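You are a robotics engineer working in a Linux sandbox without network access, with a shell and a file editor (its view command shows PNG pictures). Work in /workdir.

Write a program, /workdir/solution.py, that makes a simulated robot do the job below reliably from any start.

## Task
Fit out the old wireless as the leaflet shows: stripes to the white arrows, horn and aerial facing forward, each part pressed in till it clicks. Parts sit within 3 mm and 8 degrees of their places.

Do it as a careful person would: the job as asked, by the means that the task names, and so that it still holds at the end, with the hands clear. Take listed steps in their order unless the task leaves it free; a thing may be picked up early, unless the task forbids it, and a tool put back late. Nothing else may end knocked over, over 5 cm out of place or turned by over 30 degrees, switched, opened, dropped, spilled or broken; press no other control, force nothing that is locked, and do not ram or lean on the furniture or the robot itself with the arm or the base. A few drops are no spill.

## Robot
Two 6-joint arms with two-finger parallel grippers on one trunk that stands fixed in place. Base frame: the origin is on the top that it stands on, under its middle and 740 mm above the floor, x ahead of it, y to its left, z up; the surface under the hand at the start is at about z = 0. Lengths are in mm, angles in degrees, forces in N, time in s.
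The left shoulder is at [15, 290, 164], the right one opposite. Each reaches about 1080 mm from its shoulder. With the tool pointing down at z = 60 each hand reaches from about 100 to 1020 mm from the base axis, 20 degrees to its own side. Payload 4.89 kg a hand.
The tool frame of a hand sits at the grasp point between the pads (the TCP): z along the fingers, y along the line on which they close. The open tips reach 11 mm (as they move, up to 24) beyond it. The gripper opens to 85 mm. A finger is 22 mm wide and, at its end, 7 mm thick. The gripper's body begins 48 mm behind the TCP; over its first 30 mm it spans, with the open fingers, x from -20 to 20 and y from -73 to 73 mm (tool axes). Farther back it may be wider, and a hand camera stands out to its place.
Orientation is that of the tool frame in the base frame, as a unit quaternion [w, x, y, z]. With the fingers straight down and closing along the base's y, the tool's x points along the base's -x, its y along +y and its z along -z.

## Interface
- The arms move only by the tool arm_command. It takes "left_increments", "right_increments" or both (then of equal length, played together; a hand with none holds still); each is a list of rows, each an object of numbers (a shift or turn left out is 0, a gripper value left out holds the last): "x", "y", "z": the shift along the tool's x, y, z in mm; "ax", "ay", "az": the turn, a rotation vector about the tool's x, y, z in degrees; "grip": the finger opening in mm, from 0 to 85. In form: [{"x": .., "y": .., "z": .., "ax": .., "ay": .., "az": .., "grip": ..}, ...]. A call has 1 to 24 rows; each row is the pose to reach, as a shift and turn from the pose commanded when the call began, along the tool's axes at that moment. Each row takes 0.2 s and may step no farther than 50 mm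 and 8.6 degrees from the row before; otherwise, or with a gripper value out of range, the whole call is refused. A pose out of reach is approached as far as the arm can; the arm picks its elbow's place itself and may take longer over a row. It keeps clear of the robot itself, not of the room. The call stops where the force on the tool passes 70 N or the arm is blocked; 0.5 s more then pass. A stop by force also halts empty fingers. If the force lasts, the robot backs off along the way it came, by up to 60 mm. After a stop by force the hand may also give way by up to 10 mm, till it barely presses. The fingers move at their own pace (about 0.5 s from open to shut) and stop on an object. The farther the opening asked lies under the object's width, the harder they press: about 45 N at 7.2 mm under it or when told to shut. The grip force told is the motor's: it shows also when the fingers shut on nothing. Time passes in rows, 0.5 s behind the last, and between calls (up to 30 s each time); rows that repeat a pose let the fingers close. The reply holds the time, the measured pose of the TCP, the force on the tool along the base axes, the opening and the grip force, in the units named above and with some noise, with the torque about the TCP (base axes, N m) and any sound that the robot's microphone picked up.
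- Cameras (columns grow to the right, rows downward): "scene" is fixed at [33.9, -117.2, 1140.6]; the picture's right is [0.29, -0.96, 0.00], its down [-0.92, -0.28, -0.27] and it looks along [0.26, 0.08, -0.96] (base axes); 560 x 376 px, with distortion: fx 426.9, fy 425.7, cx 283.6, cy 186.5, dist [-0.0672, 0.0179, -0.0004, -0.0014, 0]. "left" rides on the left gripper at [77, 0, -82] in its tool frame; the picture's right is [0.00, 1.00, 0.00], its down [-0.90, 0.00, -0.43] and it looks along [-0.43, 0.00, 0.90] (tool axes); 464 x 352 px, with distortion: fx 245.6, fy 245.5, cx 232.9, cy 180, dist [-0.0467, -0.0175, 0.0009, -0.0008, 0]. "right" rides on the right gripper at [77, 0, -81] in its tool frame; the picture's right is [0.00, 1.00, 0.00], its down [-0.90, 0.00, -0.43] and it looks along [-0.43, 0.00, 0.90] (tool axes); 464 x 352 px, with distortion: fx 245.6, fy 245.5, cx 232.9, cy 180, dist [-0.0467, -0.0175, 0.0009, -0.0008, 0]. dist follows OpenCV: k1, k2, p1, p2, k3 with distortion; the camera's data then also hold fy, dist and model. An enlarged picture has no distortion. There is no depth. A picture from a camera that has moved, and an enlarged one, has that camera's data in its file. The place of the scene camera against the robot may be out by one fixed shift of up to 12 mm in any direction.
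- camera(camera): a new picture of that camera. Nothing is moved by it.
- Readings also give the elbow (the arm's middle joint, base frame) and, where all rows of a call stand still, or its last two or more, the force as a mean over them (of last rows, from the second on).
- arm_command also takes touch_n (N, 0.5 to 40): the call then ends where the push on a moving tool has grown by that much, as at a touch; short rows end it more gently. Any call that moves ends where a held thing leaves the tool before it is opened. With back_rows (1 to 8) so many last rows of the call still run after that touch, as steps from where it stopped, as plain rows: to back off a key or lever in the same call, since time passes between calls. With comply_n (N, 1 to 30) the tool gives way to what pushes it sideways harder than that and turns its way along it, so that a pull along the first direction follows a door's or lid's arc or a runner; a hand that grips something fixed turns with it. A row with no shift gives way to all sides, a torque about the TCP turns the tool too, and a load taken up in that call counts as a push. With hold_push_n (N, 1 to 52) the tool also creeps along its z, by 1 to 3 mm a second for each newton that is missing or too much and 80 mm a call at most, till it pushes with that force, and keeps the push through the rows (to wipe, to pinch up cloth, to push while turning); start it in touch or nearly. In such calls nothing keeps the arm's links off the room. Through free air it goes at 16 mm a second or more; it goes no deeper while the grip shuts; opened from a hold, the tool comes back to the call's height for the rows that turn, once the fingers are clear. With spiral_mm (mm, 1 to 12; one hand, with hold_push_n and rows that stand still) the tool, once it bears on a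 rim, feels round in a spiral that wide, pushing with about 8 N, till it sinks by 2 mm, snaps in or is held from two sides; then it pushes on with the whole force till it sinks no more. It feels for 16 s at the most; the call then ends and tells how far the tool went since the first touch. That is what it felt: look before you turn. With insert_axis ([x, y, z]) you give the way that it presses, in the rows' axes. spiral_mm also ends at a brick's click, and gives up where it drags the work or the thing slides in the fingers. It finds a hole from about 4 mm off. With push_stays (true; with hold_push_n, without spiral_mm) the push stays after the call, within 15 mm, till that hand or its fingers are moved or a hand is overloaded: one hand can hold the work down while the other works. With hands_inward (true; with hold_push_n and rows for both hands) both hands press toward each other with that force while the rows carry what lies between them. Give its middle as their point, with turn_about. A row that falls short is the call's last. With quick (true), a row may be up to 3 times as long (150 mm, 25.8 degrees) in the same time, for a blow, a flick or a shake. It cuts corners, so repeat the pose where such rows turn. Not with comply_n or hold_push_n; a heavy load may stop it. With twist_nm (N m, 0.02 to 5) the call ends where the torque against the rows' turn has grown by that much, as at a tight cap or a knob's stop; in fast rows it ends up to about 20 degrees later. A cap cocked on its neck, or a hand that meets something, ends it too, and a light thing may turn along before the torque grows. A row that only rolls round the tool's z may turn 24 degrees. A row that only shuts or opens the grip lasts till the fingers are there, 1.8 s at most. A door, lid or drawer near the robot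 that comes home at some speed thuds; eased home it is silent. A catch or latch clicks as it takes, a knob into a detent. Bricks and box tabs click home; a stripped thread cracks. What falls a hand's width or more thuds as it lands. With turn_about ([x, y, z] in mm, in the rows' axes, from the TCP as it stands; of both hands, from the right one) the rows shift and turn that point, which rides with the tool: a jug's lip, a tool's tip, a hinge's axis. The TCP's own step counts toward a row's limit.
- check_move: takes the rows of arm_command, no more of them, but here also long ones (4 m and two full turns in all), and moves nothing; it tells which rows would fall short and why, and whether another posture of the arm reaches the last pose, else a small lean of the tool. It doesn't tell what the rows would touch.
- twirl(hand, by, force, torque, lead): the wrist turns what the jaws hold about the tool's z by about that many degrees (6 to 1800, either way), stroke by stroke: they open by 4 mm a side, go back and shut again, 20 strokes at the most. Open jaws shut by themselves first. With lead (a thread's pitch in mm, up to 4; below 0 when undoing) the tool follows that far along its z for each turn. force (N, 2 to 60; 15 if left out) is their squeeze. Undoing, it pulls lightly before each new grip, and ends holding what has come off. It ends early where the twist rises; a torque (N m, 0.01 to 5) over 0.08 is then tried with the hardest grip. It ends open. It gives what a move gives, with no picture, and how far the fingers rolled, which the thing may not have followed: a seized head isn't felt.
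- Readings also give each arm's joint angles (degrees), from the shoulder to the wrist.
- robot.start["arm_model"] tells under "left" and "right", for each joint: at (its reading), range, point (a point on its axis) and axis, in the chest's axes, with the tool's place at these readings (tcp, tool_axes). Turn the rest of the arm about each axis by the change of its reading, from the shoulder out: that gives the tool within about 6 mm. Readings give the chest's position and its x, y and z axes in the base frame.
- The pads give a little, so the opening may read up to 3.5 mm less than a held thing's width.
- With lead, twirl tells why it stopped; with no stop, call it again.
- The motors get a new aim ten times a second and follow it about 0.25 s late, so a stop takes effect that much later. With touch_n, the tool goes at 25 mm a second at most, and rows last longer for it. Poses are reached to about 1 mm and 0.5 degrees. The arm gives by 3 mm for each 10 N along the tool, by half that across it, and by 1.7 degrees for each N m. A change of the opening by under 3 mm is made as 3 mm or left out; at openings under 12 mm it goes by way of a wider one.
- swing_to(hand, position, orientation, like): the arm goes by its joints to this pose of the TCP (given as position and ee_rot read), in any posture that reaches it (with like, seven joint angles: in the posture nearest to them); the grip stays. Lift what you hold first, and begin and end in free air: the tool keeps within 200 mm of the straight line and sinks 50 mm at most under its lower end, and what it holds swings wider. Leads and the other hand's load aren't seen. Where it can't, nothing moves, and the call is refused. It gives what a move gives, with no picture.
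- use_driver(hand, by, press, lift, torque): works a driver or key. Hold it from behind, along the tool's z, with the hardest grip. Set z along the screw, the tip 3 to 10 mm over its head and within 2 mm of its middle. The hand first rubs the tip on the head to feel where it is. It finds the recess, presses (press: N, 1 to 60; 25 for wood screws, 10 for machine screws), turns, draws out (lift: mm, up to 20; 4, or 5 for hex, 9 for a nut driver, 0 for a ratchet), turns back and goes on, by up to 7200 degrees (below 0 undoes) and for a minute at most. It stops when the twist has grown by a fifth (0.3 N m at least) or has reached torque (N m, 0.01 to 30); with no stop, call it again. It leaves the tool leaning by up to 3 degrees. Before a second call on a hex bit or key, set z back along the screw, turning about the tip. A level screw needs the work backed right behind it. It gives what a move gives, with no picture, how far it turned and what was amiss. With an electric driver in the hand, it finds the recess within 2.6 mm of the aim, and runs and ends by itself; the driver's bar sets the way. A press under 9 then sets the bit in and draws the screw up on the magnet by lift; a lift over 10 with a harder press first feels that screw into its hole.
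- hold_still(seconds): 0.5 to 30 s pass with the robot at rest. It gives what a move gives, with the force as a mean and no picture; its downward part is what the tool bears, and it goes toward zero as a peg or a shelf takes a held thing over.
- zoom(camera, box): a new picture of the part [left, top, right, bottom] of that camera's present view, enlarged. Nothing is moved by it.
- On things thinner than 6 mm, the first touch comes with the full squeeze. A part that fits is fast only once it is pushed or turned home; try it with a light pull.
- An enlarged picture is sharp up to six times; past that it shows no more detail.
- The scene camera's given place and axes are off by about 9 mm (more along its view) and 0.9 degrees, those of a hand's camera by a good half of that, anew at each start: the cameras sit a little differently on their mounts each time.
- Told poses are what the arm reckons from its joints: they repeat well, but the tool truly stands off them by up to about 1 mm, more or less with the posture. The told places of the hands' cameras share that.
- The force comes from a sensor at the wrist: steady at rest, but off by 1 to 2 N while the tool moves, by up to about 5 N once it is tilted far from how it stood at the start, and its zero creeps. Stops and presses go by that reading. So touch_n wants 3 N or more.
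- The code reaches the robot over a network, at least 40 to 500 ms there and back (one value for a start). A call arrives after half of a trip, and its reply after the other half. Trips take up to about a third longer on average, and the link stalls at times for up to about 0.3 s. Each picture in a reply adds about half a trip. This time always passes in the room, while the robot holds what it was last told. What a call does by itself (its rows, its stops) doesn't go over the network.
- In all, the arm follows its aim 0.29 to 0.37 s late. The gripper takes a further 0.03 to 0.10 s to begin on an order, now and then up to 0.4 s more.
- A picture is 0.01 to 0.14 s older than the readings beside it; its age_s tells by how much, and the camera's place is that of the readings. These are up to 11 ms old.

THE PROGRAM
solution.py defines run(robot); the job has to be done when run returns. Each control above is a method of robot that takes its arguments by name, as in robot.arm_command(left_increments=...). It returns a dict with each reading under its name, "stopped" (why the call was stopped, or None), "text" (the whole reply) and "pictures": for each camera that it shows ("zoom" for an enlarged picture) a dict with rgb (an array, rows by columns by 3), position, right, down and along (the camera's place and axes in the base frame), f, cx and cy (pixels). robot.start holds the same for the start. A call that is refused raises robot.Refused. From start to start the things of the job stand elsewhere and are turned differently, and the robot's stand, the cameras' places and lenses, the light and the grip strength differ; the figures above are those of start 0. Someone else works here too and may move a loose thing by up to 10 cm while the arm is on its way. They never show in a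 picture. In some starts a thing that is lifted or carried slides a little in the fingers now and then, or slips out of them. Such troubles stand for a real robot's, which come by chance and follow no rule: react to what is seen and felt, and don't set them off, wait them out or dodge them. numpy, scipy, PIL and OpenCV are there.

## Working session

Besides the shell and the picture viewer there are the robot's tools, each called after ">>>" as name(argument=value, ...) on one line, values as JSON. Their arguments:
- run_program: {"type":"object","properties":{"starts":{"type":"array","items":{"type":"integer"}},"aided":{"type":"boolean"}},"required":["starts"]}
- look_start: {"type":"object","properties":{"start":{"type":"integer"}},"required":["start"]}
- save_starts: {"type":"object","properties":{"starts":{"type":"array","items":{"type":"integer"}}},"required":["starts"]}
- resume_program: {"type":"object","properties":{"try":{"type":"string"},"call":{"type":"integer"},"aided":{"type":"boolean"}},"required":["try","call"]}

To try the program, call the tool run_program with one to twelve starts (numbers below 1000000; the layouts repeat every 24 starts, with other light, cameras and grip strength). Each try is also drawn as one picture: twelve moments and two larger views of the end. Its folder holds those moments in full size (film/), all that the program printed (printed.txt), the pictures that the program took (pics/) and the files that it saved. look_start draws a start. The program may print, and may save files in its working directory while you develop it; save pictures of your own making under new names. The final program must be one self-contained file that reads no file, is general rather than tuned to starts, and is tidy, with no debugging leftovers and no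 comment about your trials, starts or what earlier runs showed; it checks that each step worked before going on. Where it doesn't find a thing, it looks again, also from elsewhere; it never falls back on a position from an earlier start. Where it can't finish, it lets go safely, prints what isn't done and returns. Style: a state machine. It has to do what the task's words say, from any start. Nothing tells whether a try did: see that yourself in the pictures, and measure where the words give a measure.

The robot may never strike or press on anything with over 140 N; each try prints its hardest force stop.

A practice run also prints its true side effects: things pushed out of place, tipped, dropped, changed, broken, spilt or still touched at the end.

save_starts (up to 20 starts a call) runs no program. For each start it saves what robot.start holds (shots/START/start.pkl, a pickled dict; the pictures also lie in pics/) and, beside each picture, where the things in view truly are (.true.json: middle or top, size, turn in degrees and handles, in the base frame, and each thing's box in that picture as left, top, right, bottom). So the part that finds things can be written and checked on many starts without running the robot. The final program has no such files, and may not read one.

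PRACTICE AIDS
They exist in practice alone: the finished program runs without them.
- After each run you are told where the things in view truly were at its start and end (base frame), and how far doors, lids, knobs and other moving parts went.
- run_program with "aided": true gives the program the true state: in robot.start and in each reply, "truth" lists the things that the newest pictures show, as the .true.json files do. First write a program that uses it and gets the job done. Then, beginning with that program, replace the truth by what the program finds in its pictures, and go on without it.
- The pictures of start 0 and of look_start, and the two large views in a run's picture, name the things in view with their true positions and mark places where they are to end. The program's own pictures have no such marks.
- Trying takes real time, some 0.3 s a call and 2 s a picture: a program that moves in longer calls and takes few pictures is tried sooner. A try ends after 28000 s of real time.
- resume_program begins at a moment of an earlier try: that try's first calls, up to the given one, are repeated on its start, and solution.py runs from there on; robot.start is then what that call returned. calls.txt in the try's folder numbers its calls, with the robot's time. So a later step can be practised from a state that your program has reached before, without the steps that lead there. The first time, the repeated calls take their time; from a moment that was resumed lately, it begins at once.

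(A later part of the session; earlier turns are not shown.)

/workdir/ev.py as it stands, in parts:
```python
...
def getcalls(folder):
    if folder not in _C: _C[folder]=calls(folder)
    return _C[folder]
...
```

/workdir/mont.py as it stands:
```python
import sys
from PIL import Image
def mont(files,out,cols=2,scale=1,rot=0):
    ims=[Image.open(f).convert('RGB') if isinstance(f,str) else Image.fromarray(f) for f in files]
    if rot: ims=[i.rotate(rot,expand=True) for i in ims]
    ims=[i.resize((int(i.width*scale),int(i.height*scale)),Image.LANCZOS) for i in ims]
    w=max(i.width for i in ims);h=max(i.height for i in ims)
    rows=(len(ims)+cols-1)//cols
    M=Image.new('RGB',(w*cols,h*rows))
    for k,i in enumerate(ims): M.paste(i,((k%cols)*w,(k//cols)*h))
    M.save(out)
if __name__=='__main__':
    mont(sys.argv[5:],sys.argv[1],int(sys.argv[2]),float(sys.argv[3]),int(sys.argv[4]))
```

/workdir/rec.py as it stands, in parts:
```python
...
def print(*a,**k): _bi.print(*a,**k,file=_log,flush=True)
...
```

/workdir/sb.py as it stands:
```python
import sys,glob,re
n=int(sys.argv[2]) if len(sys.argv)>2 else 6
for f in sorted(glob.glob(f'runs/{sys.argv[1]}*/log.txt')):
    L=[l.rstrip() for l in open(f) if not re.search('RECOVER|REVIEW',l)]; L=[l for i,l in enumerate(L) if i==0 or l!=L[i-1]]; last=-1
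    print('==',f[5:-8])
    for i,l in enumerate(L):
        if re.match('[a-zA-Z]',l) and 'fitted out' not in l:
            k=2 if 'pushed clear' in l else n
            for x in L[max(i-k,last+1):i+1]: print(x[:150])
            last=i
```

>>> run_program(starts=[44,47,30,32,37,39,40,41])

```text
start 44: the program ran to its end; ended at 1196 s after 693 calls; force stops 0; side effects: none; picture: runs/022_start44/film.png
truly, at the start (base frame, mm): wireless set middle [291.0, -34.0, 47.0], turned 176.0 degrees; radio valve middle [416.0, 192.0, 27.0], turned -141.0 degrees; radio valve middle [230.0, 338.0, 27.0], turned -98.0 degrees; radio valve middle [299.0, 355.0, 27.0], turned -177.0 degrees; output valve middle [323.0, 199.0, 27.0], turned 42.0 degrees; plug-in coil middle [351.0, -173.0, 8.0], turned -57.0 degrees; plug-in coil middle [330.0, -425.0, 55.0], turned -90.0 degrees; plug-in coil middle [330.0, -275.0, 58.0], turned -90.0 degrees; small knob middle [452.0, -204.0, 11.0], turned -169.0 degrees; large tuning knob middle [247.0, -444.0, 23.0], turned 57.0 degrees; small knob middle [210.0, -345.0, 23.0], turned 180.0 degrees; loudspeaker horn middle [145.0, 236.0, 41.0], turned 136.0 degrees; frame aerial middle [430.0, -350.0, 110.0], turned -70.0 degrees; blue t-shirt middle [602.0, -4.0, 32.0], its own corners (two of the hem, then the upper outer ends) [[681.0, 0.0, 1.0], [609.0, -8.0, 1.0], [553.0, 94.0, 1.0], [657.0, -81.0, 1.0]], the middle of its top edge [518.0, 18.0, 5.0], 20% lying open; leaflet middle [594.0, -357.0, 133.0], turned -89.0 degrees; coil board middle [330.0, -350.0, 18.0], turned -90.0 degrees
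truly, at the end (base frame, mm): wireless set middle [288.0, -35.0, 47.0], turned 176.0 degrees; radio valve middle [362.0, -99.0, 109.0], turned 175.0 degrees; radio valve middle [258.0, -91.0, 109.0], turned 176.0 degrees; radio valve middle [309.0, -95.0, 109.0], turned 176.0 degrees; output valve middle [206.0, -87.0, 109.0], turned 176.0 degrees; plug-in coil middle [378.0, -42.0, 97.0], turned 175.0 degrees; plug-in coil middle [288.0, -35.0, 101.0], turned -4.0 degrees; plug-in coil middle [198.0, -28.0, 105.0], turned -4.0 degrees; small knob middle [392.0, 16.0, 83.0], turned 176.0 degrees; large tuning knob middle [292.0, 23.0, 83.0], turned 176.0 degrees; small knob middle [192.0, 30.0, 83.0], turned 177.0 degrees; loudspeaker horn middle [420.0, -115.0, 159.0], turned 175.0 degrees; frame aerial middle [146.0, -83.0, 168.0], turned 176.0 degrees
MB 427 cpu 147 sim 1195.5 calls 693 setbacks [0, 0, 0, 0, 0, 0, 0, 0, 0, 0, 0, 0] fitted 12

start 47: the program ran to its end; ended at 1155 s after 686 calls; force stops 0; side effects: none; picture: runs/022_start47/film.png
truly, at the start (base frame, mm): wireless set middle [257.0, 10.0, 47.0], turned -3.0 degrees; radio valve middle [430.0, 240.0, 63.0], turned -65.0 degrees; radio valve middle [355.0, 320.0, 63.0], turned -110.0 degrees; radio valve middle [208.0, 317.0, 27.0], turned 15.0 degrees; output valve middle [299.0, 360.0, 27.0], turned 77.0 degrees; plug-in coil middle [201.0, -425.0, 20.0], turned 3.0 degrees; plug-in coil middle [329.0, -432.0, 55.0], turned -88.0 degrees; plug-in coil middle [325.0, -282.0, 58.0], turned -88.0 degrees; small knob middle [396.0, -250.0, 23.0], turned 87.0 degrees; large tuning knob middle [281.0, -481.0, 20.0], turned -18.0 degrees; small knob middle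 [220.0, -348.0, 23.0], turned 10.0 degrees; loudspeaker horn middle [140.0, 225.0, 41.0], turned 42.0 degrees; frame aerial middle [427.0, -355.0, 110.0], turned -68.0 degrees; leaflet middle [598.0, -368.0, 133.0], turned -88.0 degrees; coil board middle [327.0, -357.0, 18.0], turned -88.0 degrees; blue t-shirt middle [602.0, -4.0, 32.0], its own corners (two of the hem, then the upper outer ends) [[681.0, 0.0, 1.0], [609.0, -8.0, 1.0], [553.0, 94.0, 1.0], [657.0, -81.0, 1.0]], the middle of its top edge [518.0, 18.0, 5.0], 20% lying open
truly, at the end (base frame, mm): wireless set middle [257.0, 10.0, 47.0], turned -3.0 degrees; radio valve middle [287.0, 66.0, 109.0], turned -5.0 degrees; radio valve middle [183.0, 73.0, 109.0], turned -4.0 degrees; radio valve middle [235.0, 70.0, 109.0], turned -3.0 degrees; output valve middle [339.0, 63.0, 109.0], turned -5.0 degrees; plug-in coil middle [179.0, -412.0, 16.0], turned 9.0 degrees; plug-in coil middle [257.0, 10.0, 101.0], turned -4.0 degrees; plug-in coil middle [347.0, 5.0, 105.0], turned -3.0 degrees; small knob middle [396.0, -250.0, 23.0], turned 87.0 degrees; large tuning knob middle [281.0, -481.0, 20.0], turned -18.0 degrees; small knob middle [220.0, -348.0, 23.0], turned 10.0 degrees; loudspeaker horn middle [140.0, 225.0, 41.0], turned 42.0 degrees; frame aerial middle [427.0, -355.0, 110.0], turned -68.0 degrees
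MB 444 cpu 207 sim 1154.9 calls 686 setbacks [0, 0, 1, 0, 15, 0, 0, 0, 0, 0, 0, 0] fitted 6

start 30: the program ran to its end; ended at 1545 s after 920 calls; force stops 0; side effects: none; picture: runs/022_start30/film.png
truly, at the start (base frame, mm): wireless set middle [262.0, 64.0, 47.0], turned -28.0 degrees; radio valve middle [545.0, 244.0, 16.0], turned -11.0 degrees; radio valve middle [273.0, 427.0, 27.0], turned -14.0 degrees; radio valve middle [450.0, 464.0, 27.0], turned 64.0 degrees; output valve middle [313.0, 430.0, 27.0], turned 165.0 degrees; plug-in coil middle [254.0, -298.0, 20.0], turned 150.0 degrees; plug-in coil middle [332.0, -323.0, 55.0], turned -91.0 degrees; plug-in coil middle [334.0, -173.0, 58.0], turned -91.0 degrees; large tuning knob middle [197.0, -370.0, 20.0], turned 115.0 degrees; small knob middle [273.0, -173.0, 23.0], turned -13.0 degrees; loudspeaker horn middle [246.0, 357.0, 51.0], turned -134.0 degrees; frame aerial middle [433.0, -250.0, 110.0], turned -71.0 degrees; blue t-shirt middle [602.0, 96.0, 32.0], its own corners (two of the hem, then the upper outer ends) [[681.0, 100.0, 1.0], [609.0, 92.0, 1.0], [554.0, 193.0, 1.0], [657.0, 19.0, 1.0]], the middle of its top edge [518.0, 118.0, 5.0], 20% lying open; leaflet middle [597.0, -252.0, 133.0], turned -91.0 degrees; coil board middle [333.0, -248.0, 18.0], turned -91.0 degrees; valve board middle [331.0, 375.0, 18.0], turned -89.0 degrees
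truly, at the end (base frame, mm): wireless set middle [261.0, 65.0, 47.0], turned -27.0 degrees; radio valve middle [218.0, 152.0, 109.0], turned -27.0 degrees; radio valve middle [310.0, 104.0, 109.0], turned -28.0 degrees; radio valve middle [265.0, 128.0, 109.0], turned -26.0 degrees; output valve middle [357.0, 80.0, 109.0], turned -26.0 degrees; plug-in coil middle [181.0, 106.0, 97.0], turned 152.0 degrees; plug-in coil middle [261.0, 65.0, 101.0], turned -29.0 degrees; plug-in coil middle [341.0, 23.0, 105.0], turned -29.0 degrees; small knob middle [323.0, -33.0, 83.0], turned -27.0 degrees; large tuning knob middle [234.0, 13.0, 83.0], turned -27.0 degrees; small knob middle [145.0, 59.0, 83.0], turned -27.0 degrees; loudspeaker horn middle [170.0, 191.0, 159.0], turned -25.0 degrees; frame aerial middle [410.0, 53.0, 168.0], turned -27.0 degrees
MB 395 cpu 222 sim 1544.6 calls 920 setbacks [1, 1, 0, 0, 0, 0, 0, 0, 0, 0, 0, 0] fitted 12

start 32: the program ran to its end; ended at 1409 s after 866 calls; force stops 0; side effects: none; picture: runs/022_start32/film.png
truly, at the start (base frame, mm): wireless set middle [266.0, -10.0, 47.0], turned -7.0 degrees; radio valve middle [617.0, 187.0, 16.0], turned -5.0 degrees; radio valve middle [399.0, 346.0, 28.0], turned -119.0 degrees; radio valve middle [284.0, 309.0, 27.0], turned -21.0 degrees; output valve middle [441.0, 239.0, 41.0], turned 79.0 degrees; plug-in coil middle [330.0, -350.0, 51.0], turned -90.0 degrees; plug-in coil middle [330.0, -425.0, 55.0], turned -90.0 degrees; plug-in coil middle [330.0, -275.0, 58.0], turned -90.0 degrees; small knob middle [242.0, -250.0, 23.0], turned 48.0 degrees; large tuning knob middle [195.0, -421.0, 23.0], turned -163.0 degrees; small knob middle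 [211.0, -345.0, 23.0], turned 77.0 degrees; loudspeaker horn middle [169.0, 281.0, 41.0], turned 135.0 degrees; frame aerial middle [430.0, -350.0, 110.0], turned -70.0 degrees; blue t-shirt middle [602.0, -5.0, 32.0], its own corners (two of the hem, then the upper outer ends) [[681.0, 0.0, 1.0], [609.0, -9.0, 1.0], [553.0, 94.0, 1.0], [657.0, -81.0, 1.0]], the middle of its top edge [518.0, 18.0, 5.0], 20% lying open; leaflet middle [600.0, -365.0, 133.0], turned -90.0 degrees; coil board middle [330.0, -350.0, 18.0], turned -90.0 degrees
truly, at the end (base frame, mm): wireless set middle [266.0, -10.0, 47.0], turned -7.0 degrees; radio valve middle [195.0, 57.0, 109.0], turned -7.0 degrees; radio valve middle [247.0, 51.0, 109.0], turned -7.0 degrees; radio valve middle [299.0, 45.0, 109.0], turned -6.0 degrees; output valve middle [350.0, 38.0, 109.0], turned -7.0 degrees; plug-in coil middle [177.0, 1.0, 97.0], turned 175.0 degrees; plug-in coil middle [266.0, -10.0, 101.0], turned -7.0 degrees; plug-in coil middle [355.0, -20.0, 105.0], turned -8.0 degrees; small knob middle [359.0, -79.0, 83.0], turned -8.0 degrees; large tuning knob middle [259.0, -68.0, 83.0], turned -7.0 degrees; small knob middle [160.0, -56.0, 83.0], turned -6.0 degrees; loudspeaker horn middle [137.0, 76.0, 159.0], turned -7.0 degrees; frame aerial middle [410.0, 32.0, 168.0], turned -8.0 degrees
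MB 427 cpu 188 sim 1408.6 calls 866 setbacks [0, 0, 1, 0, 0, 0, 0, 0, 0, 1, 0, 0] fitted 12

start 37: the program ran to its end; ended at 1446 s after 754 calls; force stops 0; side effects: none; picture: runs/022_start37/film.png
truly, at the start (base frame, mm): wireless set middle [293.0, -29.0, 47.0], turned -85.0 degrees; radio valve middle [427.0, 237.0, 63.0], turned -65.0 degrees; radio valve middle [501.0, 315.0, 16.0], turned 0.0 degrees; radio valve middle [245.0, 342.0, 27.0], turned 88.0 degrees; output valve middle [307.0, 279.0, 27.0], turned 159.0 degrees; plug-in coil middle [264.0, -406.0, 20.0], turned 97.0 degrees; plug-in coil middle [330.0, -425.0, 55.0], turned -90.0 degrees; plug-in coil middle [330.0, -275.0, 58.0], turned -90.0 degrees; small knob middle [425.0, -265.0, 23.0], turned 45.0 degrees; large tuning knob middle [180.0, -373.0, 19.0], turned 159.0 degrees; small knob middle [264.0, -257.0, 23.0], turned -35.0 degrees; loudspeaker horn middle [165.0, 252.0, 39.0], turned -60.0 degrees; frame aerial middle [430.0, -350.0, 110.0], turned -70.0 degrees; blue t-shirt middle [602.0, -4.0, 32.0], its own corners (two of the hem, then the upper outer ends) [[681.0, 0.0, 1.0], [609.0, -8.0, 1.0], [553.0, 94.0, 1.0], [657.0, -81.0, 1.0]], the middle of its top edge [518.0, 18.0, 5.0], 20% lying open; coil board middle [330.0, -350.0, 18.0], turned -90.0 degrees; leaflet middle [597.0, -354.0, 133.0], turned -90.0 degrees
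truly, at the end (base frame, mm): wireless set middle [293.0, -29.0, 47.0], turned -85.0 degrees; radio valve middle [348.0, 2.0, 109.0], turned -85.0 degrees; radio valve middle [352.0, -50.0, 109.0], turned -85.0 degrees; radio valve middle [344.0, 54.0, 109.0], turned -86.0 degrees; output valve middle [357.0, -102.0, 109.0], turned -86.0 degrees; plug-in coil middle [285.0, 61.0, 97.0], turned -85.0 degrees; plug-in coil middle [293.0, -29.0, 101.0], turned -87.0 degrees; plug-in coil middle [300.0, -119.0, 105.0], turned -86.0 degrees; small knob middle [227.0, 66.0, 83.0], turned -86.0 degrees; large tuning knob middle [235.0, -34.0, 83.0], turned -85.0 degrees; small knob middle [243.0, -133.0, 83.0], turned -86.0 degrees; loudspeaker horn middle [351.0, 114.0, 159.0], turned -85.0 degrees; frame aerial middle [362.0, -162.0, 168.0], turned -85.0 degrees
MB 428 cpu 173 sim 1446.2 calls 754 setbacks [0, 1, 0, 0, 0, 0, 0, 0, 0, 0, 0, 0] fitted 12

start 39: the program ran to its end; ended at 2146 s after 1255 calls; force stops 0; side effects: none; picture: runs/022_start39/film.png
truly, at the start (base frame, mm): wireless set middle [269.0, 35.0, 47.0], turned 175.0 degrees; radio valve middle [276.0, 368.0, 27.0], turned -108.0 degrees; radio valve middle [363.0, 282.0, 28.0], turned -76.0 degrees; radio valve middle [494.0, 402.0, 15.0], turned -7.0 degrees; output valve middle [247.0, 439.0, 27.0], turned -4.0 degrees; plug-in coil middle [333.0, -245.0, 51.0], turned -84.0 degrees; plug-in coil middle [341.0, -319.0, 55.0], turned -84.0 degrees; plug-in coil middle [324.0, -170.0, 58.0], turned -84.0 degrees; small knob middle [204.0, -145.0, 23.0], turned 97.0 degrees; small knob middle [243.0, -255.0, 23.0], turned -84.0 degrees; loudspeaker horn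 middle [170.0, 331.0, 48.0], turned -15.0 degrees; frame aerial middle [432.0, -234.0, 110.0], turned -64.0 degrees; blue t-shirt middle [602.0, 96.0, 32.0], its own corners (two of the hem, then the upper outer ends) [[681.0, 100.0, 1.0], [609.0, 92.0, 1.0], [553.0, 194.0, 1.0], [657.0, 19.0, 1.0]], the middle of its top edge [518.0, 118.0, 5.0], 20% lying open; leaflet middle [601.0, -257.0, 133.0], turned -91.0 degrees
truly, at the end (base frame, mm): wireless set middle [268.0, 31.0, 47.0], turned 175.0 degrees; radio valve middle [341.0, -33.0, 109.0], turned 175.0 degrees; radio valve middle [289.0, -28.0, 109.0], turned 175.0 degrees; radio valve middle [237.0, -24.0, 109.0], turned 175.0 degrees; output valve middle [185.0, -20.0, 109.0], turned 176.0 degrees; plug-in coil middle [357.0, 24.0, 97.0], turned -6.0 degrees; plug-in coil middle [268.0, 31.0, 101.0], turned -5.0 degrees; plug-in coil middle [178.0, 39.0, 105.0], turned -4.0 degrees; small knob middle [173.0, 97.0, 83.0], turned 173.0 degrees; large tuning knob middle [272.0, 89.0, 83.0], turned 175.0 degrees; small knob middle [372.0, 81.0, 83.0], turned 175.0 degrees; loudspeaker horn middle [399.0, -50.0, 159.0], turned 175.0 degrees; frame aerial middle [125.0, -15.0, 168.0], turned 175.0 degrees
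MB 426 cpu 268 sim 2145.9 calls 1255 setbacks [0, 0, 1, 0, 0, 0, 0, 0, 0, 0, 14, 0] fitted 12

start 40: the program ran to its end; ended at 1738 s after 1007 calls; force stops 0; side effects: none; picture: runs/022_start40/film.png
truly, at the start (base frame, mm): wireless set middle [256.0, 94.0, 47.0], turned 177.0 degrees; radio valve middle [384.0, 301.0, 27.0], turned 5.0 degrees; radio valve middle [546.0, 362.0, 15.0], turned -179.0 degrees; radio valve middle [299.0, 369.0, 27.0], turned 149.0 degrees; output valve middle [258.0, 422.0, 27.0], turned 106.0 degrees; plug-in coil middle [225.0, -299.0, 20.0], turned 23.0 degrees; plug-in coil middle [330.0, -325.0, 55.0], turned -90.0 degrees; plug-in coil middle [330.0, -175.0, 58.0], turned -90.0 degrees; small knob middle [212.0, -153.0, 23.0], turned -99.0 degrees; large tuning knob middle [249.0, -363.0, 23.0], turned 125.0 degrees; small knob middle [336.0, -108.0, 11.0], turned 136.0 degrees; loudspeaker horn middle [184.0, 297.0, 51.0], turned -97.0 degrees; frame aerial middle [430.0, -250.0, 110.0], turned -70.0 degrees; leaflet middle [594.0, -265.0, 133.0], turned -93.0 degrees; blue t-shirt middle [602.0, 96.0, 32.0], its own corners (two of the hem, then the upper outer ends) [[681.0, 100.0, 1.0], [609.0, 92.0, 1.0], [553.0, 194.0, 1.0], [657.0, 19.0, 1.0]], the middle of its top edge [518.0, 118.0, 5.0], 20% lying open
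truly, at the end (base frame, mm): wireless set middle [256.0, 94.0, 47.0], turned 177.0 degrees; radio valve middle [227.0, 37.0, 109.0], turned 177.0 degrees; radio valve middle [279.0, 35.0, 109.0], turned 177.0 degrees; radio valve middle [331.0, 32.0, 109.0], turned 178.0 degrees; output valve middle [175.0, 40.0, 109.0], turned 178.0 degrees; plug-in coil middle [346.0, 89.0, 97.0], turned 177.0 degrees; plug-in coil middle [256.0, 94.0, 101.0], turned -2.0 degrees; plug-in coil middle [166.0, 98.0, 105.0], turned -3.0 degrees; small knob middle [359.0, 147.0, 83.0], turned 179.0 degrees; large tuning knob middle [259.0, 152.0, 83.0], turned 177.0 degrees; small knob middle [159.0, 157.0, 83.0], turned 177.0 degrees; loudspeaker horn middle [390.0, 17.0, 159.0], turned 177.0 degrees; frame aerial middle [115.0, 43.0, 168.0], turned 177.0 degrees
MB 410 cpu 276 sim 1738.2 calls 1007 setbacks [0, 1, 0, 0, 0, 0, 0, 0, 0, 0, 1, 2] fitted 12

start 41: the program ran to its end; ended at 1446 s after 739 calls; force stops 0; side effects: none; picture: runs/022_start41/film.png
truly, at the start (base frame, mm): wireless set middle [303.0, -24.0, 47.0], turned -93.0 degrees; radio valve middle [551.0, 159.0, 16.0], turned -57.0 degrees; radio valve middle [293.0, 379.0, 27.0], turned 149.0 degrees; radio valve middle [364.0, 326.0, 40.0], turned -97.0 degrees; output valve middle [348.0, 189.0, 27.0], turned -114.0 degrees; plug-in coil middle [204.0, -276.0, 20.0], turned -1.0 degrees; plug-in coil middle [318.0, -424.0, 55.0], turned -93.0 degrees; plug-in coil middle [325.0, -274.0, 58.0], turned -93.0 degrees; small knob middle [395.0, -242.0, 23.0], turned -46.0 degrees; large tuning knob middle [465.0, -252.0, 23.0], turned -93.0 degrees; small knob middle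 [255.0, -407.0, 23.0], turned -19.0 degrees; loudspeaker horn middle [152.0, 256.0, 39.0], turned -75.0 degrees; frame aerial middle [421.0, -354.0, 110.0], turned -73.0 degrees; leaflet middle [600.0, -365.0, 133.0], turned -90.0 degrees; blue t-shirt middle [602.0, -4.0, 32.0], its own corners (two of the hem, then the upper outer ends) [[681.0, 0.0, 1.0], [609.0, -8.0, 1.0], [553.0, 94.0, 1.0], [657.0, -81.0, 1.0]], the middle of its top edge [518.0, 18.0, 5.0], 20% lying open; coil board middle [322.0, -349.0, 18.0], turned -93.0 degrees
truly, at the end (base frame, mm): wireless set middle [303.0, -24.0, 47.0], turned -93.0 degrees; radio valve middle [360.0, -53.0, 109.0], turned -93.0 degrees; radio valve middle [363.0, -1.0, 109.0], turned -93.0 degrees; radio valve middle [365.0, 51.0, 109.0], turned -95.0 degrees; output valve middle [357.0, -105.0, 109.0], turned -92.0 degrees; plug-in coil middle [308.0, 66.0, 97.0], turned -93.0 degrees; plug-in coil middle [303.0, -24.0, 101.0], turned -94.0 degrees; plug-in coil middle [298.0, -114.0, 105.0], turned -93.0 degrees; small knob middle [251.0, 79.0, 83.0], turned -93.0 degrees; large tuning knob middle [245.0, -21.0, 83.0], turned -93.0 degrees; small knob middle [240.0, -121.0, 83.0], turned -93.0 degrees; loudspeaker horn middle [380.0, 110.0, 159.0], turned -94.0 degrees; frame aerial middle [353.0, -165.0, 168.0], turned -93.0 degrees
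MB 445 cpu 164 sim 1446.1 calls 739 setbacks [0, 0, 0, 0, 0, 0, 0, 0, 0, 0, 0, 0] fitted 12
```

```bash
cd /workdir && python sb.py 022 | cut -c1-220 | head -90
```

```text
== 022_start30
   [230] stripe doubt 180 views 5 elev -67
[230 393s] CARRY right site 0 depth 6 cost 1.9 lean 2 open 40 w 34.4
   [237] set True [-0.4 -0.3 -0. ] -0.09
   [240] set True [0.4 0.3 0.5] 0.02
   [246] track 2v q0.54 doubt 180 d[ 0.4 -0.7 -0.4] r[-0.4  0.1 -0.4]
   [252] track 3v q0.56 doubt 180 d[0.2 0.  0. ] r[-0.1  0.1 -0.5]
radio valve: it cannot be made out in the hand
[320 531s] PUSH
   [326] last look d[ 0.1 -0.5 -0.3] r[ 0.2  0.2 -0. ]
radio valve: it had to be pushed clear first
== 022_start32
   [322] stripe doubt 180 views 5 elev -72
[322 565s] CARRY left site 0 depth 11 cost 2.9 lean 3 open 40 w 34.3
   [328] set True [-1.9 -0.3 -0.4] -0.34
   [331] set True [0.2 0.6 0.2] 0.13
   [337] track 2v q0.57 doubt 180 d[-0.4  0.1 -0.8] r[ 0.2  0.1 -0.7]
   [341] track 3v q0.57 doubt 180 d[-0.2 -0.   0.1] r[-0.   0.1  1. ]
radio valve: it cannot be made out in the hand
     [682] the left tool went since the first touch: [-0.4, 0.2, -1.2]
     [682] heard: snap
   [685] check q0.61 d[-0.1  0.5  0.2] r[-0.1  0.1  0.3]
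[685 1114s] EXAMINE small knob
   [691] study small knob q0.62 at [ 241. -249.   24.]
[691 1124s] PICK left site 5 depth 16 cost 2.0 lean 2 open 38 w 31.3
small knob: it is no longer where it was
== 022_start37
[216 448s] PUSH
   [220] last look d[ 0.2 -0.2  0.2] r[ 0.3  0.  -0. ]
radio valve: it had to be pushed clear first
== 022_start39
[368 646s] PUSH
   [372] last look d[-0.6 -0.  -0.1] r[0.2 0.1 0. ]
radio valve: it had to be pushed clear first
   [747] last look d[0.1 0.1 0.1] r[ 0.   0.1 -0.1]
     [749] stop:  touch [[-0.5, -0.2, -0.7]]
horn: it had to be pushed clear first
[765 1332s] EXAMINE horn
   [774] study horn q0.50 at [167. 376.  46.]
[774 1347s] PICK left site 2 depth 10 cost 6.1 lean 60 open 34 w 31.2
   [784] last look d[0.1 0.3 0.6] r[ 0.1 -0.1  0.1]
     [786] left hand out of reach, approached as far as the arm can: row 5 (row 5: the arm would meet the robot's body; short by 6.0 mm and 0.0 degree
horn: the fingers did not get hold of it
[798 1386s] EXAMINE horn
   [806] study horn q0.53 at [168. 376.  46.]
[806 1400s] PICK left site 2 depth 10 cost 6.1 lean 60 open 34 w 34.1
   [810] last look d[-0.5 -1.5  0. ] r[-0.   0.  -0.1]
     [812] left hand out of reach, approached as far as the arm can: row 5 (row 5: the arm would meet the robot's body; short by 7.0 mm and 0.0 degree
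horn: the fingers did not get hold of it
[827 1433s] EXAMINE horn
   [835] study horn q0.50 at [168. 377.  46.]
[835 1444s] PICK left site 2 depth 10 cost 6.8 lean 61 open 34 w 34.1
   [841] last look d[-0.4 -0.1  0.7] r[ 0.1 -0.1 -0. ]
     [843] left hand out of reach, approached as far as the arm can: row 3 (row 3: the arm would meet the robot's body; short by 5.0 mm and 0.0 degree
horn: the fingers did not get hold of it
[856 1481s] EXAMINE horn
   [864] study horn q0.53 at [168. 376.  46.]
[864 1492s] PICK left site 2 depth 5 cost 7.0 lean 45 open 34 w 34.1
   [868] last look d[-0.3 -0.8 -0.1] r[ 0.2 -0.2 -0. ]
     [870] left hand out of reach, approached as far as the arm can: row 4 (row 4: the arm would meet the robot's body; short by 5.0 mm and 0.0 degree
horn: the fingers did not get hold of it
[884 1526s] EXAMINE horn
   [893] study horn q0.51 at [168. 376.  46.]
[893 1542s] PICK left site 2 depth 5 cost 7.1 lean 45 open 34 w 34.1
   [899] last look d[-0.3  0.4  0.4] r[ 0.1 -0.1  0.1]
     [901] left hand out of reach, approached as far as the arm can: row 4 (row 4: the arm would meet the robot's body; short by 4.0 mm and 0.0 degree
horn: the fingers did not get hold of it
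[913 1577s] EXAMINE horn
   [921] study horn q0.52 at [168. 376.  46.]
[921 1591s] PICK left site 2 depth 10 cost 7.2 lean 54 open 34 w 34.1
   [925] last look d[-0.5 -1.2  0.1] r[ 0.   0.  -0.1]
     [927] left hand out of reach, approached as far as the arm can: row 3 (row 3: the arm would meet the robot's body; short by 7.0 mm and 0.0 degree
horn: the fingers did not get hold of it
[942 1625s] EXAMINE horn
   [950] study horn q0.52 at [168. 377.  46.]
[950 1636s] PICK left site 2 depth 10 cost 7.6 lean 60 open 34 w 34.1
   [956] last look d[0.2 0.2 0.6] r[ 0.1 -0.   0. ]
     [958] left hand out of reach, approached as far as the arm can: row 5 (row 5: the arm would meet the robot's body; short by 6.0 mm and 0.0 degree
horn: the fingers did not get hold of it
[970 1670s] EXAMINE horn
   [978] study horn q0.52 at [168. 376.  46.]
[978 1681s] PICK left site 2 depth 10 cost 7.6 lean 60 open 34 w 34.1
   [982] last look d[-0.4 -1.2  0.1] r[ 0. -0.  0.]
     [984] left hand out of reach, approached as far as the arm can: row 5 (row 5: the arm would meet the robot's body; short by 6.0 mm and 0.0 degree
horn: the fingers did not get hold of it
[1001 1720s] EXAMINE horn
   [1011] study horn q0.51 at [168. 376.  46.]
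[1011 1736s] PICK left site 2 depth 10 cost 8.3 lean 61 open 34 w 34.1
   [1017] last look d[-0.4 -0.1  0.8] r[ 0.1 -0.1 -0. ]
     [1019] left hand out of reach, approached as far as the arm can: row 3 (row 3: the arm would meet the robot's body; short by 5.0 mm and 0.0 degre
```

```bash
cd /workdir && awk '/EXAMINE red coil/{f=1} f' runs/022_start47/log.txt | cut -c1-190 | head -120
```

```text
[435 717s] EXAMINE red coil
   [448] study red coil q0.73 at [ 201. -426.   20.] 
[448 739s] PUSH 
   [452] last look d[ 0.6 -0.  -0.6] r[-0.3  0.1  0.2] 
     [453] stop:  touch [[0.4, 0.4, 1.4]]
red coil: it had to be pushed clear first
[456 758s] RECOVER 
[457 760s] REVIEW 
[472 784s] EXAMINE yellow coil
   [480] study yellow coil q0.68 at [ 329. -432.   56.] 
[480 794s] PICK left site 0 depth 10 cost 0.7 lean 6 open 28 w 0.0
   [489] last look d[-0.5 -0.5  0.2] r[-1.4 -1.3  0.3] 
   [494] track 1v q0.55  d[ 0.  -1.  -0.4] r[-1.6 -0.9 -0.5] 
[494 818s] CARRY left site 0 depth 10 cost 0.6 lean 6 open 20 w 14.7
   [497] set True [ 0.3  0.7 -0.5] -0.1
   [500] set True [-0.3 -0.2  0.1] 0.02
   [506] track 2v q0.61  d[ 1.1  0.7 -0.8] r[0.9 0.7 1.3] 
[506 830s] PRESS 
     [508] stop:  touch [[-0.1, -0.1, 0.5]]
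   [508] height 2.0 off [ 0.4 -0.2] w 14.7
   [508] height 2.0 off [ 0.4 -0.2] w 14.7
   [508] height 2.0 off [ 0.4 -0.2] w 14.7
     [509] heard: snap
   [514] check q0.51 d[-0.6 -0.9  1.3] r[-1.5 -0.4 -2.5] 
[514 844s] EXAMINE green coil
   [522] study green coil q0.80 at [ 325. -283.   60.] 
[522 855s] PICK left site 0 depth 10 cost 0.5 lean 2 open 28 w 20.9
   [529] last look d[0.8 1.  1.5] r[ 1.2  0.8 -0.3] 
   [534] track 1v q0.37  d[-0.3  1.5 -0.6] r[ 1.9  0.5 -0.9] 
[534 876s] CARRY left site 0 depth 11 cost 0.5 lean 2 open 20 w 14.7
   [537] set True [ 0.3  0.2 -0.3] -0.02
   [540] set True [-0.2  0.1  0.2] 0.03
   [548] track 2v q0.59  d[-1.  -0.6 -1.4] r[-0.3 -1.7  0.4] 
[548 892s] PRESS 
     [550] stop:  touch [[0.4, -0.5, 0.7]]
   [550] height 12.4 off [-0.7  0.8] w 14.7
   [550] height 12.4 off [-0.7  0.8] w 14.7
     [551] stop:  it sank and bears again, or is held from two sides [[-0.6, 1.4, 1.6]]
     [551] the left tool went since the first touch: [-1.0, 0.2, -12.3]
     [551] heard: snap
   [554] check q0.35 d[0.6 0.8 1.5] r[0.9 0.2 0.2] 
[554 905s] EXAMINE red coil
   [562] study red coil q0.72 at [ 193. -417.   20.] 
[562 918s] PUSH 
   [572] last look d[ 0.5  0.2 -0.3] r[-0.2  0.2 -0.1] 
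     [573] stop:  touch [[0.9, 0.0, 1.6]]
red coil: it had to be pushed clear first
[577 949s] RECOVER 
[578 950s] REVIEW 
[591 966s] EXAMINE red coil
   [597] study red coil q0.75 at [ 179. -413.   16.] 
[597 978s] PUSH 
[597 978s] MAKE_ROOM 
red coil: the fingers have no room round it
[597 978s] RECOVER 
[598 982s] EXAMINE red coil
   [604] study red coil q0.74 at [ 179. -413.   16.] 
[604 992s] PUSH 
[604 992s] MAKE_ROOM 
red coil: the fingers have no room round it
[604 992s] RECOVER 
[605 997s] EXAMINE red coil
   [611] study red coil q0.76 at [ 179. -413.   16.] 
[611 1006s] PUSH 
[611 1006s] MAKE_ROOM 
red coil: the fingers have no room round it
[611 1006s] RECOVER 
[612 1011s] EXAMINE red coil
   [618] study red coil q0.75 at [ 179. -413.   16.] 
[618 1020s] PUSH 
[618 1020s] MAKE_ROOM 
red coil: the fingers have no room round it
[618 1020s] RECOVER 
[619 1024s] EXAMINE red coil
   [625] study red coil q0.75 at [ 179. -413.   16.] 
[625 1034s] PUSH 
[625 1034s] MAKE_ROOM 
red coil: the fingers have no room round it
[625 1034s] RECOVER 
[626 1038s] EXAMINE red coil
   [632] study red coil q0.75 at [ 179. -413.   17.] 
[632 1047s] PUSH 
[632 1047s] MAKE_ROOM 
red coil: the fingers have no room round it
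[632 1047s] RECOVER 
[633 1051s] EXAMINE red coil
   [639] study red coil q0.75 at [ 179. -413.   16.] 
[639 1061s] PUSH 
[639 1061s] MAKE_ROOM 
red coil: the fingers have no room round it
[639 1061s] RECOVER 
[640 1065s] EXAMINE red coil
   [646] study red coil q0.75 at [ 179. -413.   16.] 
[646 1074s] PUSH 
[646 1074s] MAKE_ROOM 
red coil: the fingers have no room round it
[646 1074s] RECOVER 
[647 1079s] EXAMINE red coil
   [653] study red coil q0.76 at [ 179. -413.   16.] 
[653 1088s] PUSH 
[653 1088s] MAKE_ROOM 
red coil: the fingers have no room round it
[653 1088s] RECOVER 
[654 1093s] EXAMINE red coil
   [660] study red coil q0.75 at [ 179. -413.   16.] 
[660 1102s] PUSH 
[660 1102s] MAKE_ROOM 
red coil: the fingers have no room round it
[660 1102s] RECOVER 
[661 1107s] EXAMINE red coil
   [667] study red coil q0.75 at [ 179. -413.   16.] 
[667 1116s] PUSH 
[667 1116s] MAKE_ROOM 
red coil: the fingers have no room round it
[667 1116s] RECOVER 
[668 1120s] EXAMINE red coil
   [674] study red coil q0.76 at [ 179. -413.   16.] 
[674 1130s] PUSH 
[674 1130s] MAKE_ROOM 
red coil: the fingers have no room round it
```

```bash
cd /workdir && awk -F'[][]' '{split($2,a," "); if (a[1]>1019) f=1} f' runs/022_start39/log.txt | cut -c1-170 | grep -v "study\|EXAMINE\|last look" | head -50; python sb.py 022_start40 | cut -c1-200
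```

```text
[1021 1758s] RECOVER 
[1022 1759s] REVIEW 
[1043 1791s] PICK left site 2 depth 20 cost 8.3 lean 45 open 34 w 34.1
     [1049] left hand out of reach, approached as far as the arm can: row 7 (row 7: the arm would meet the robot's body; short by 5.0 mm and 0.0 degrees)
horn: the fingers did not get hold of it
[1051 1809s] RECOVER 
[1052 1810s] REVIEW 
[1070 1834s] PICK left site 2 depth 20 cost 8.4 lean 45 open 34 w 34.1
     [1078] left hand out of reach, approached as far as the arm can: row 7 (row 7: the arm would meet the robot's body; short by 4.0 mm and 0.0 degrees)
horn: the fingers did not get hold of it
[1080 1857s] RECOVER 
[1081 1858s] REVIEW 
[1100 1880s] PICK left site 1 depth 14 cost 8.4 lean 41 open 31 w 34.1
horn: the fingers did not get hold of it
[1110 1907s] RECOVER 
[1111 1908s] REVIEW 
[1128 1932s] PICK left site 1 depth 14 cost 8.4 lean 41 open 31 w 31.2
   [1138] track 1v q0.73  d[0.5 0.3 1.6] r[-1.1 -2.5  2.6] 
[1138 1952s] LAY_DOWN 
horn: it had to be laid down to be taken anew
[1144 1966s] RECOVER 
[1145 1967s] REVIEW 
[1164 1991s] PICK right site 2 depth 5 cost 5.1 lean 1 open 34 w 0.0
   [1176] track 1v q0.67  d[-0.1  0.2  0.1] r[ 0.   0.1 -0.2] 
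[1176 2017s] HAND_OVER left site 0 depth 14 cost 3.4 lean 60 open 43 w 24.4
   [1186] track 2v q0.67  d[-0.1 -0.1 -0.3] r[-0.9 -0.7  0.6] 
   [1192] track 1v q0.63  d[-1.8  1.7 -1. ] r[-2.3 -0.9  1.5] 
[1192 2044s] CARRY left site 0 depth 13 cost 3.2 lean 61 open 37 w 34.1
   [1197] set True [0.1 0.3 0.1] 0.25
   [1200] set False [-0.  0.  0.] -0.0
   [1205] track 2v q0.65  d[ 2.9 -0.7  1.3] r[ 2.6  1.2 -1.4] 
[1205 2061s] PRESS 
     [1207] stop:  touch [[1.4, 1.3, 5.6]]
   [1207] height 20.6 off [ 0.9 -0.1] w 34.1
   [1207] height 20.6 off [ 0.9 -0.1] w 34.1
     [1208] stop:  it sank and bears again, or is held from two sides [[1.1, 1.9, 5.8]]
     [1208] the left tool went since the first touch: [1.7, -0.5, -20.2]
     [1208] heard: snap
   [1211] check q0.59 d[-1.6 -0.3 -0.1] r[-1.1  0.4  2.5] 
[1221 2093s] PICK left site 0 depth 10 cost 0.7 lean 0 open 23 w 39.6
   [1232] track 1v q0.34  d[ 1.8  0.6 -0.6] r[ 0.3 -1.3  0. ] 
[1232 2113s] CARRY left site 0 depth 11 cost 0.5 lean 1 open 15 w 8.1
   [1236] set True [ 0.1 -0.4  0.1] 0.01
   [1239] set True [-0.3  0.3 -0. ] -0.12
   [1244] track 2v q0.43  d[-2.2 -0.4  1.9] r[-0.3  1.7  0.3] 
[1244 2126s] PRESS 
     [1246] stop:  touch [[-0.7, 0.8, 1.0]]
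   [1246] height 0.8 off [-0.  -0.1] w 8.1
   [1246] height 0.8 off [-0.  -0.1] w 8.1
   [1246] height 0.8 off [-0.  -0.1] w 8.1
== 022_start40
   [314] last look d[0.2 0.  0. ] r[ 0.4  0.1 -0. ]
   [319] track 1v q0.45 doubt 180 d[ 0.4 -0.4 -0.1] r[ 0.  -0.1  0.1]
[319 572s] SCRUTINISE
   [327] track 2v q0.57 doubt 180 d[-0.2 -0.1 -0.1] r[0.3 0.  0.4]
   [338] stripe doubt 180 views 5 elev -30
[338 601s] LAY_DOWN
radio valve: it had to be laid down to be taken anew
   [856] track 3v q0.67  d[ 0.1  0.3 -0.1] r[ 0.3 -0.4  0.1]
[856 1438s] PRESS
     [858] stop:  touch [[-0.1, 0.5, -2.2]]
   [858] height 21.5 off [ 0.3 -0. ] w 24.4
     [859] the left tool went since the first touch: [2.5, 0.1, -2.8]
   [859] height 18.8 off [ 1.3 -0.4] w 24.4
horn: it did not go into its socket
   [929] track 2v q0.44  d[ 0.5  0.5 -2.9] r[ 0.4 -0.7  0.7]
[929 1570s] PRESS
     [931] stop:  touch [[0.0, 0.0, -0.7]]
   [931] height 19.1 off [0.1 1. ] w 8.1
     [932] the left tool went since the first touch: [0.3, 0.7, -0.4]
   [932] height 18.7 off [-0.8  1.2] w 8.1
aerial: it did not go into its socket
   [963] track 3v q0.49  d[ 0.  -0.1  0. ] r[ 0.  -0.1 -0.1]
[963 1635s] PRESS
     [965] stop:  touch [[0.1, -0.1, -0.6]]
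   [965] height 18.9 off [-0.1  0.8] w 8.1
     [966] the left tool went since the first touch: [0.5, 0.6, -0.4]
   [966] height 18.6 off [-0.6  1.2] w 8.1
aerial: it did not go into its socket
```

```bash
cd /workdir && export OMP_NUM_THREADS=1 OPENBLAS_NUM_THREADS=1 && python ev.py 022_start47 448 562 597; ls runs/022_start47/film
```

```text
00_0s.png
01_43s.png
02_69s.png
03_112s.png
04_169s.png
05_287s.png
06_361s.png
07_504s.png
08_704s.png
09_924s.png
10_1029s.png
11_1155s.png
```

View /workdir/o.png

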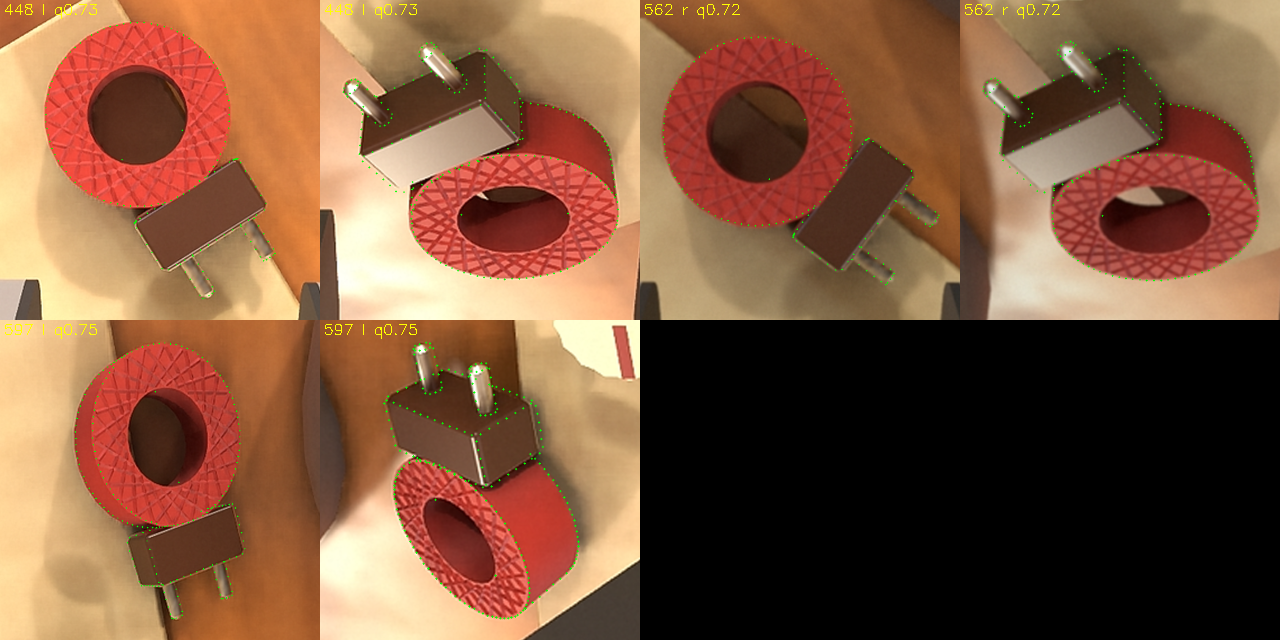

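```bash
cd /workdir && export OMP_NUM_THREADS=1 OPENBLAS_NUM_THREADS=1 && awk '/EXAMINE red coil/{f=1} f' runs/021_start23/log.txt | cut -c1-190 | head -14; python - <<'E'
from ev import *
C=getcalls('runs/022_start39')
print(C[786][2]['text'][:600]); 
for f in ('runs/021_start23','runs/022_start39','runs/022_start47'):
    n=0
    for k,(nm,kw,r) in enumerate(getcalls(f)):
        if nm=='check_move' and 'short by' in r['text'] and n<2: print(f,k,r['text'][:900],list(r)); n+=1
print([r['text'] for nm,kw,r in C if nm=='check_move'][0])
E
cat t66.py; cat dev.py | head -30
```

```text
[510 798s] EXAMINE red coil
   [516] study red coil q0.71 at [ 201. -426.   20.] 
[516 809s] PUSH 
   [524] last look d[ 0.2  0.2 -0.4] r[-0.1  0.2 -0. ] 
     [525] stop:  touch [[0.2, -0.6, 1.4]]
red coil: it had to be pushed clear first
[527 841s] RECOVER 
[528 842s] REVIEW 
[542 862s] EXAMINE yellow coil
   [548] study yellow coil q0.63 at [ 329. -433.   57.] 
[548 871s] PICK left site 0 depth 10 cost 0.7 lean 5 open 28 w 0.0
   [557] last look d[-1.2  0.3 -0.5] r[-0.1 -3.  -0.5] 
   [562] track 1v q0.56  d[-0.3  1.1 -0.5] r[ 1.6 -0.9  0.5] 
[562 894s] CARRY left site 0 depth 11 cost 0.6 lean 7 open 20 w 14.8
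time_s: 1369.1
left_position: [153.9, 323.8, 86.7]
left_ee_rot: [-0.325, 0.658, 0.562, 0.382]
left_wrist_force: [-1.4, -0.4, -0.9]
left_torque: [0.13, -0.08, -0.16]
left_width: 34.1
left_finger_force: 0.0
left_joint angles: [53.0, -4.3, 0.0, 145.1, 90.3, 128.6, -27.1]
left_elbow: [34.9, 441.9, 587.9]
left hand out of reach, approached as far as the arm can: row 5 (row 5: the arm would meet the robot's body; short by 6.0 mm and 0.0 degrees)
right_position: [53.0, -166.3, 654.4]
right_ee_rot: [0.002, 0.995, -0.097, 0.0]
right_wrist_force: [0.0, 0.4, -1.3]
right_torque: [-0.06, 0.01, -0.02]
right
every row is in reach
from ev import *
import glob
rows=[];ok=[]
for f in sorted(glob.glob('runs/01[6789]_start*')+glob.glob('runs/021_start*')):
    try: C=getcalls(f)
    except Exception: continue
    st=dict(C[0][2])
    if 'arm_model' not in st: continue
    H={n:Hand(n,st) for n in('left','right')}
    for k,(n,kw,r) in enumerate(C):
        if n!='arm_command': continue
        for nm,h in H.items():
            if nm+'_increments' not in kw: continue
            h.read(r); h_o=H['left' if nm=='right' else 'right']
            A=np.concatenate([*h.arm.link_balls(h.q[None]),place_balls(h.tool[None],hand_balls(h.width))],1)[0]
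            for tag,B in (('mast',MAST),('col',h_o.arm.column)):
                D=np.linalg.norm(A[:,None,:3]-B[None,:,:3],axis=2)-A[:,None,3]-B[None,:,3]; i,j=np.unravel_index(D.argmin(),D.shape)
                if "robot's body" in r['text'] and D.min()<45: print(f[5:],k,nm,tag,round(D.min()),'ball',i,A[i].round(),'vs',B[j].round(),h.q.round())
                elif D.min()<(22 if tag=='mast' else 30): ok.append((tag,round(D.min()),int(i),int(j),f[5:]))
import collections
d=collections.defaultdict(list)
for t,g,i,j,f in ok: d[t,i].append(g)
print({k:sorted(v)[:4] for k,v in sorted(d.items())})
import glob,pickle,sys,os,time
HERE=os.path.dirname(os.path.abspath(__file__))
for _f in sorted(glob.glob(HERE+os.environ.get('SRC','/src')+'/*.py')): exec(compile(open(_f).read(),_f,'exec'))
from mont import mont
np.set_printoptions(suppress=True,precision=2,linewidth=160)
def draw(view,things,scale=2,crop=None,colour=(0,255,0),blockers=()):
    im=cv2.resize(view.rgb,None,fx=scale,fy=scale,interpolation=cv2.INTER_CUBIC); all_=[]
    for shape,place in things:
        o=outline(view,shape,place,blockers); uv=view.pixels(o[0])
        for u in (uv+.5)*scale-.5: cv2.circle(im,tuple(np.rint(u).astype(int).tolist()),1,colour,-1)
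        all_.append(view.pixels(apply(place,shape.corners)))
    if crop:
        a=np.concatenate(all_)*scale; c=(a.min(0)+a.max(0))/2; r=(a.max(0)-a.min(0)).max()*.58
        M=np.float32([[crop/2/r,0,-(c[0]-r)*crop/2/r],[0,crop/2/r,-(c[1]-r)*crop/2/r]]); im=cv2.warpAffine(im,M,(crop,crop),flags=cv2.INTER_LINEAR)
    return im
def calls(folder):
    out=[]
    with open(folder+'/calls.pkl','rb') as f:
        while True:
            try: out.append(pickle.load(f))
            except EOFError: return out
from types import SimpleNamespace as NS
def decode(p): return dict(p,rgb=cv2.imdecode(np.frombuffer(p['rgb'],np.uint8),1))
def unpack(d):
    T=d['place']; return View(dict(rgb=d['rgb'],f=d['f'],cx=d['centre'][0]+.5,cy=d['centre'][1]+.5,along=T[:3,2],down=T[:3,1],position=T[:3,3]),NS(name=d['hand'],mount=np.eye(4),gains=d['gains']),d['robot'])
def data(st):
    f=glob.glob(HERE+f'/runs/00[78]_start{st}')[0]; D=pickle.load(open(f+'/data.pkl','rb'))
    if 'gains' not in D:
        C=[(kw['camera'],decode(list(r['pictures'].values())[0])) for n,kw,r in calls(f) if n in('zoom','camera')][1:13]
        D['gains']={h:white_balance([View(p,NS(mount=np.eye(4),gains=np.ones(3,np.float32)),np.zeros((0,4))) for c,p in C if c==h][:5],D['set']) for h in('left','right')}
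```

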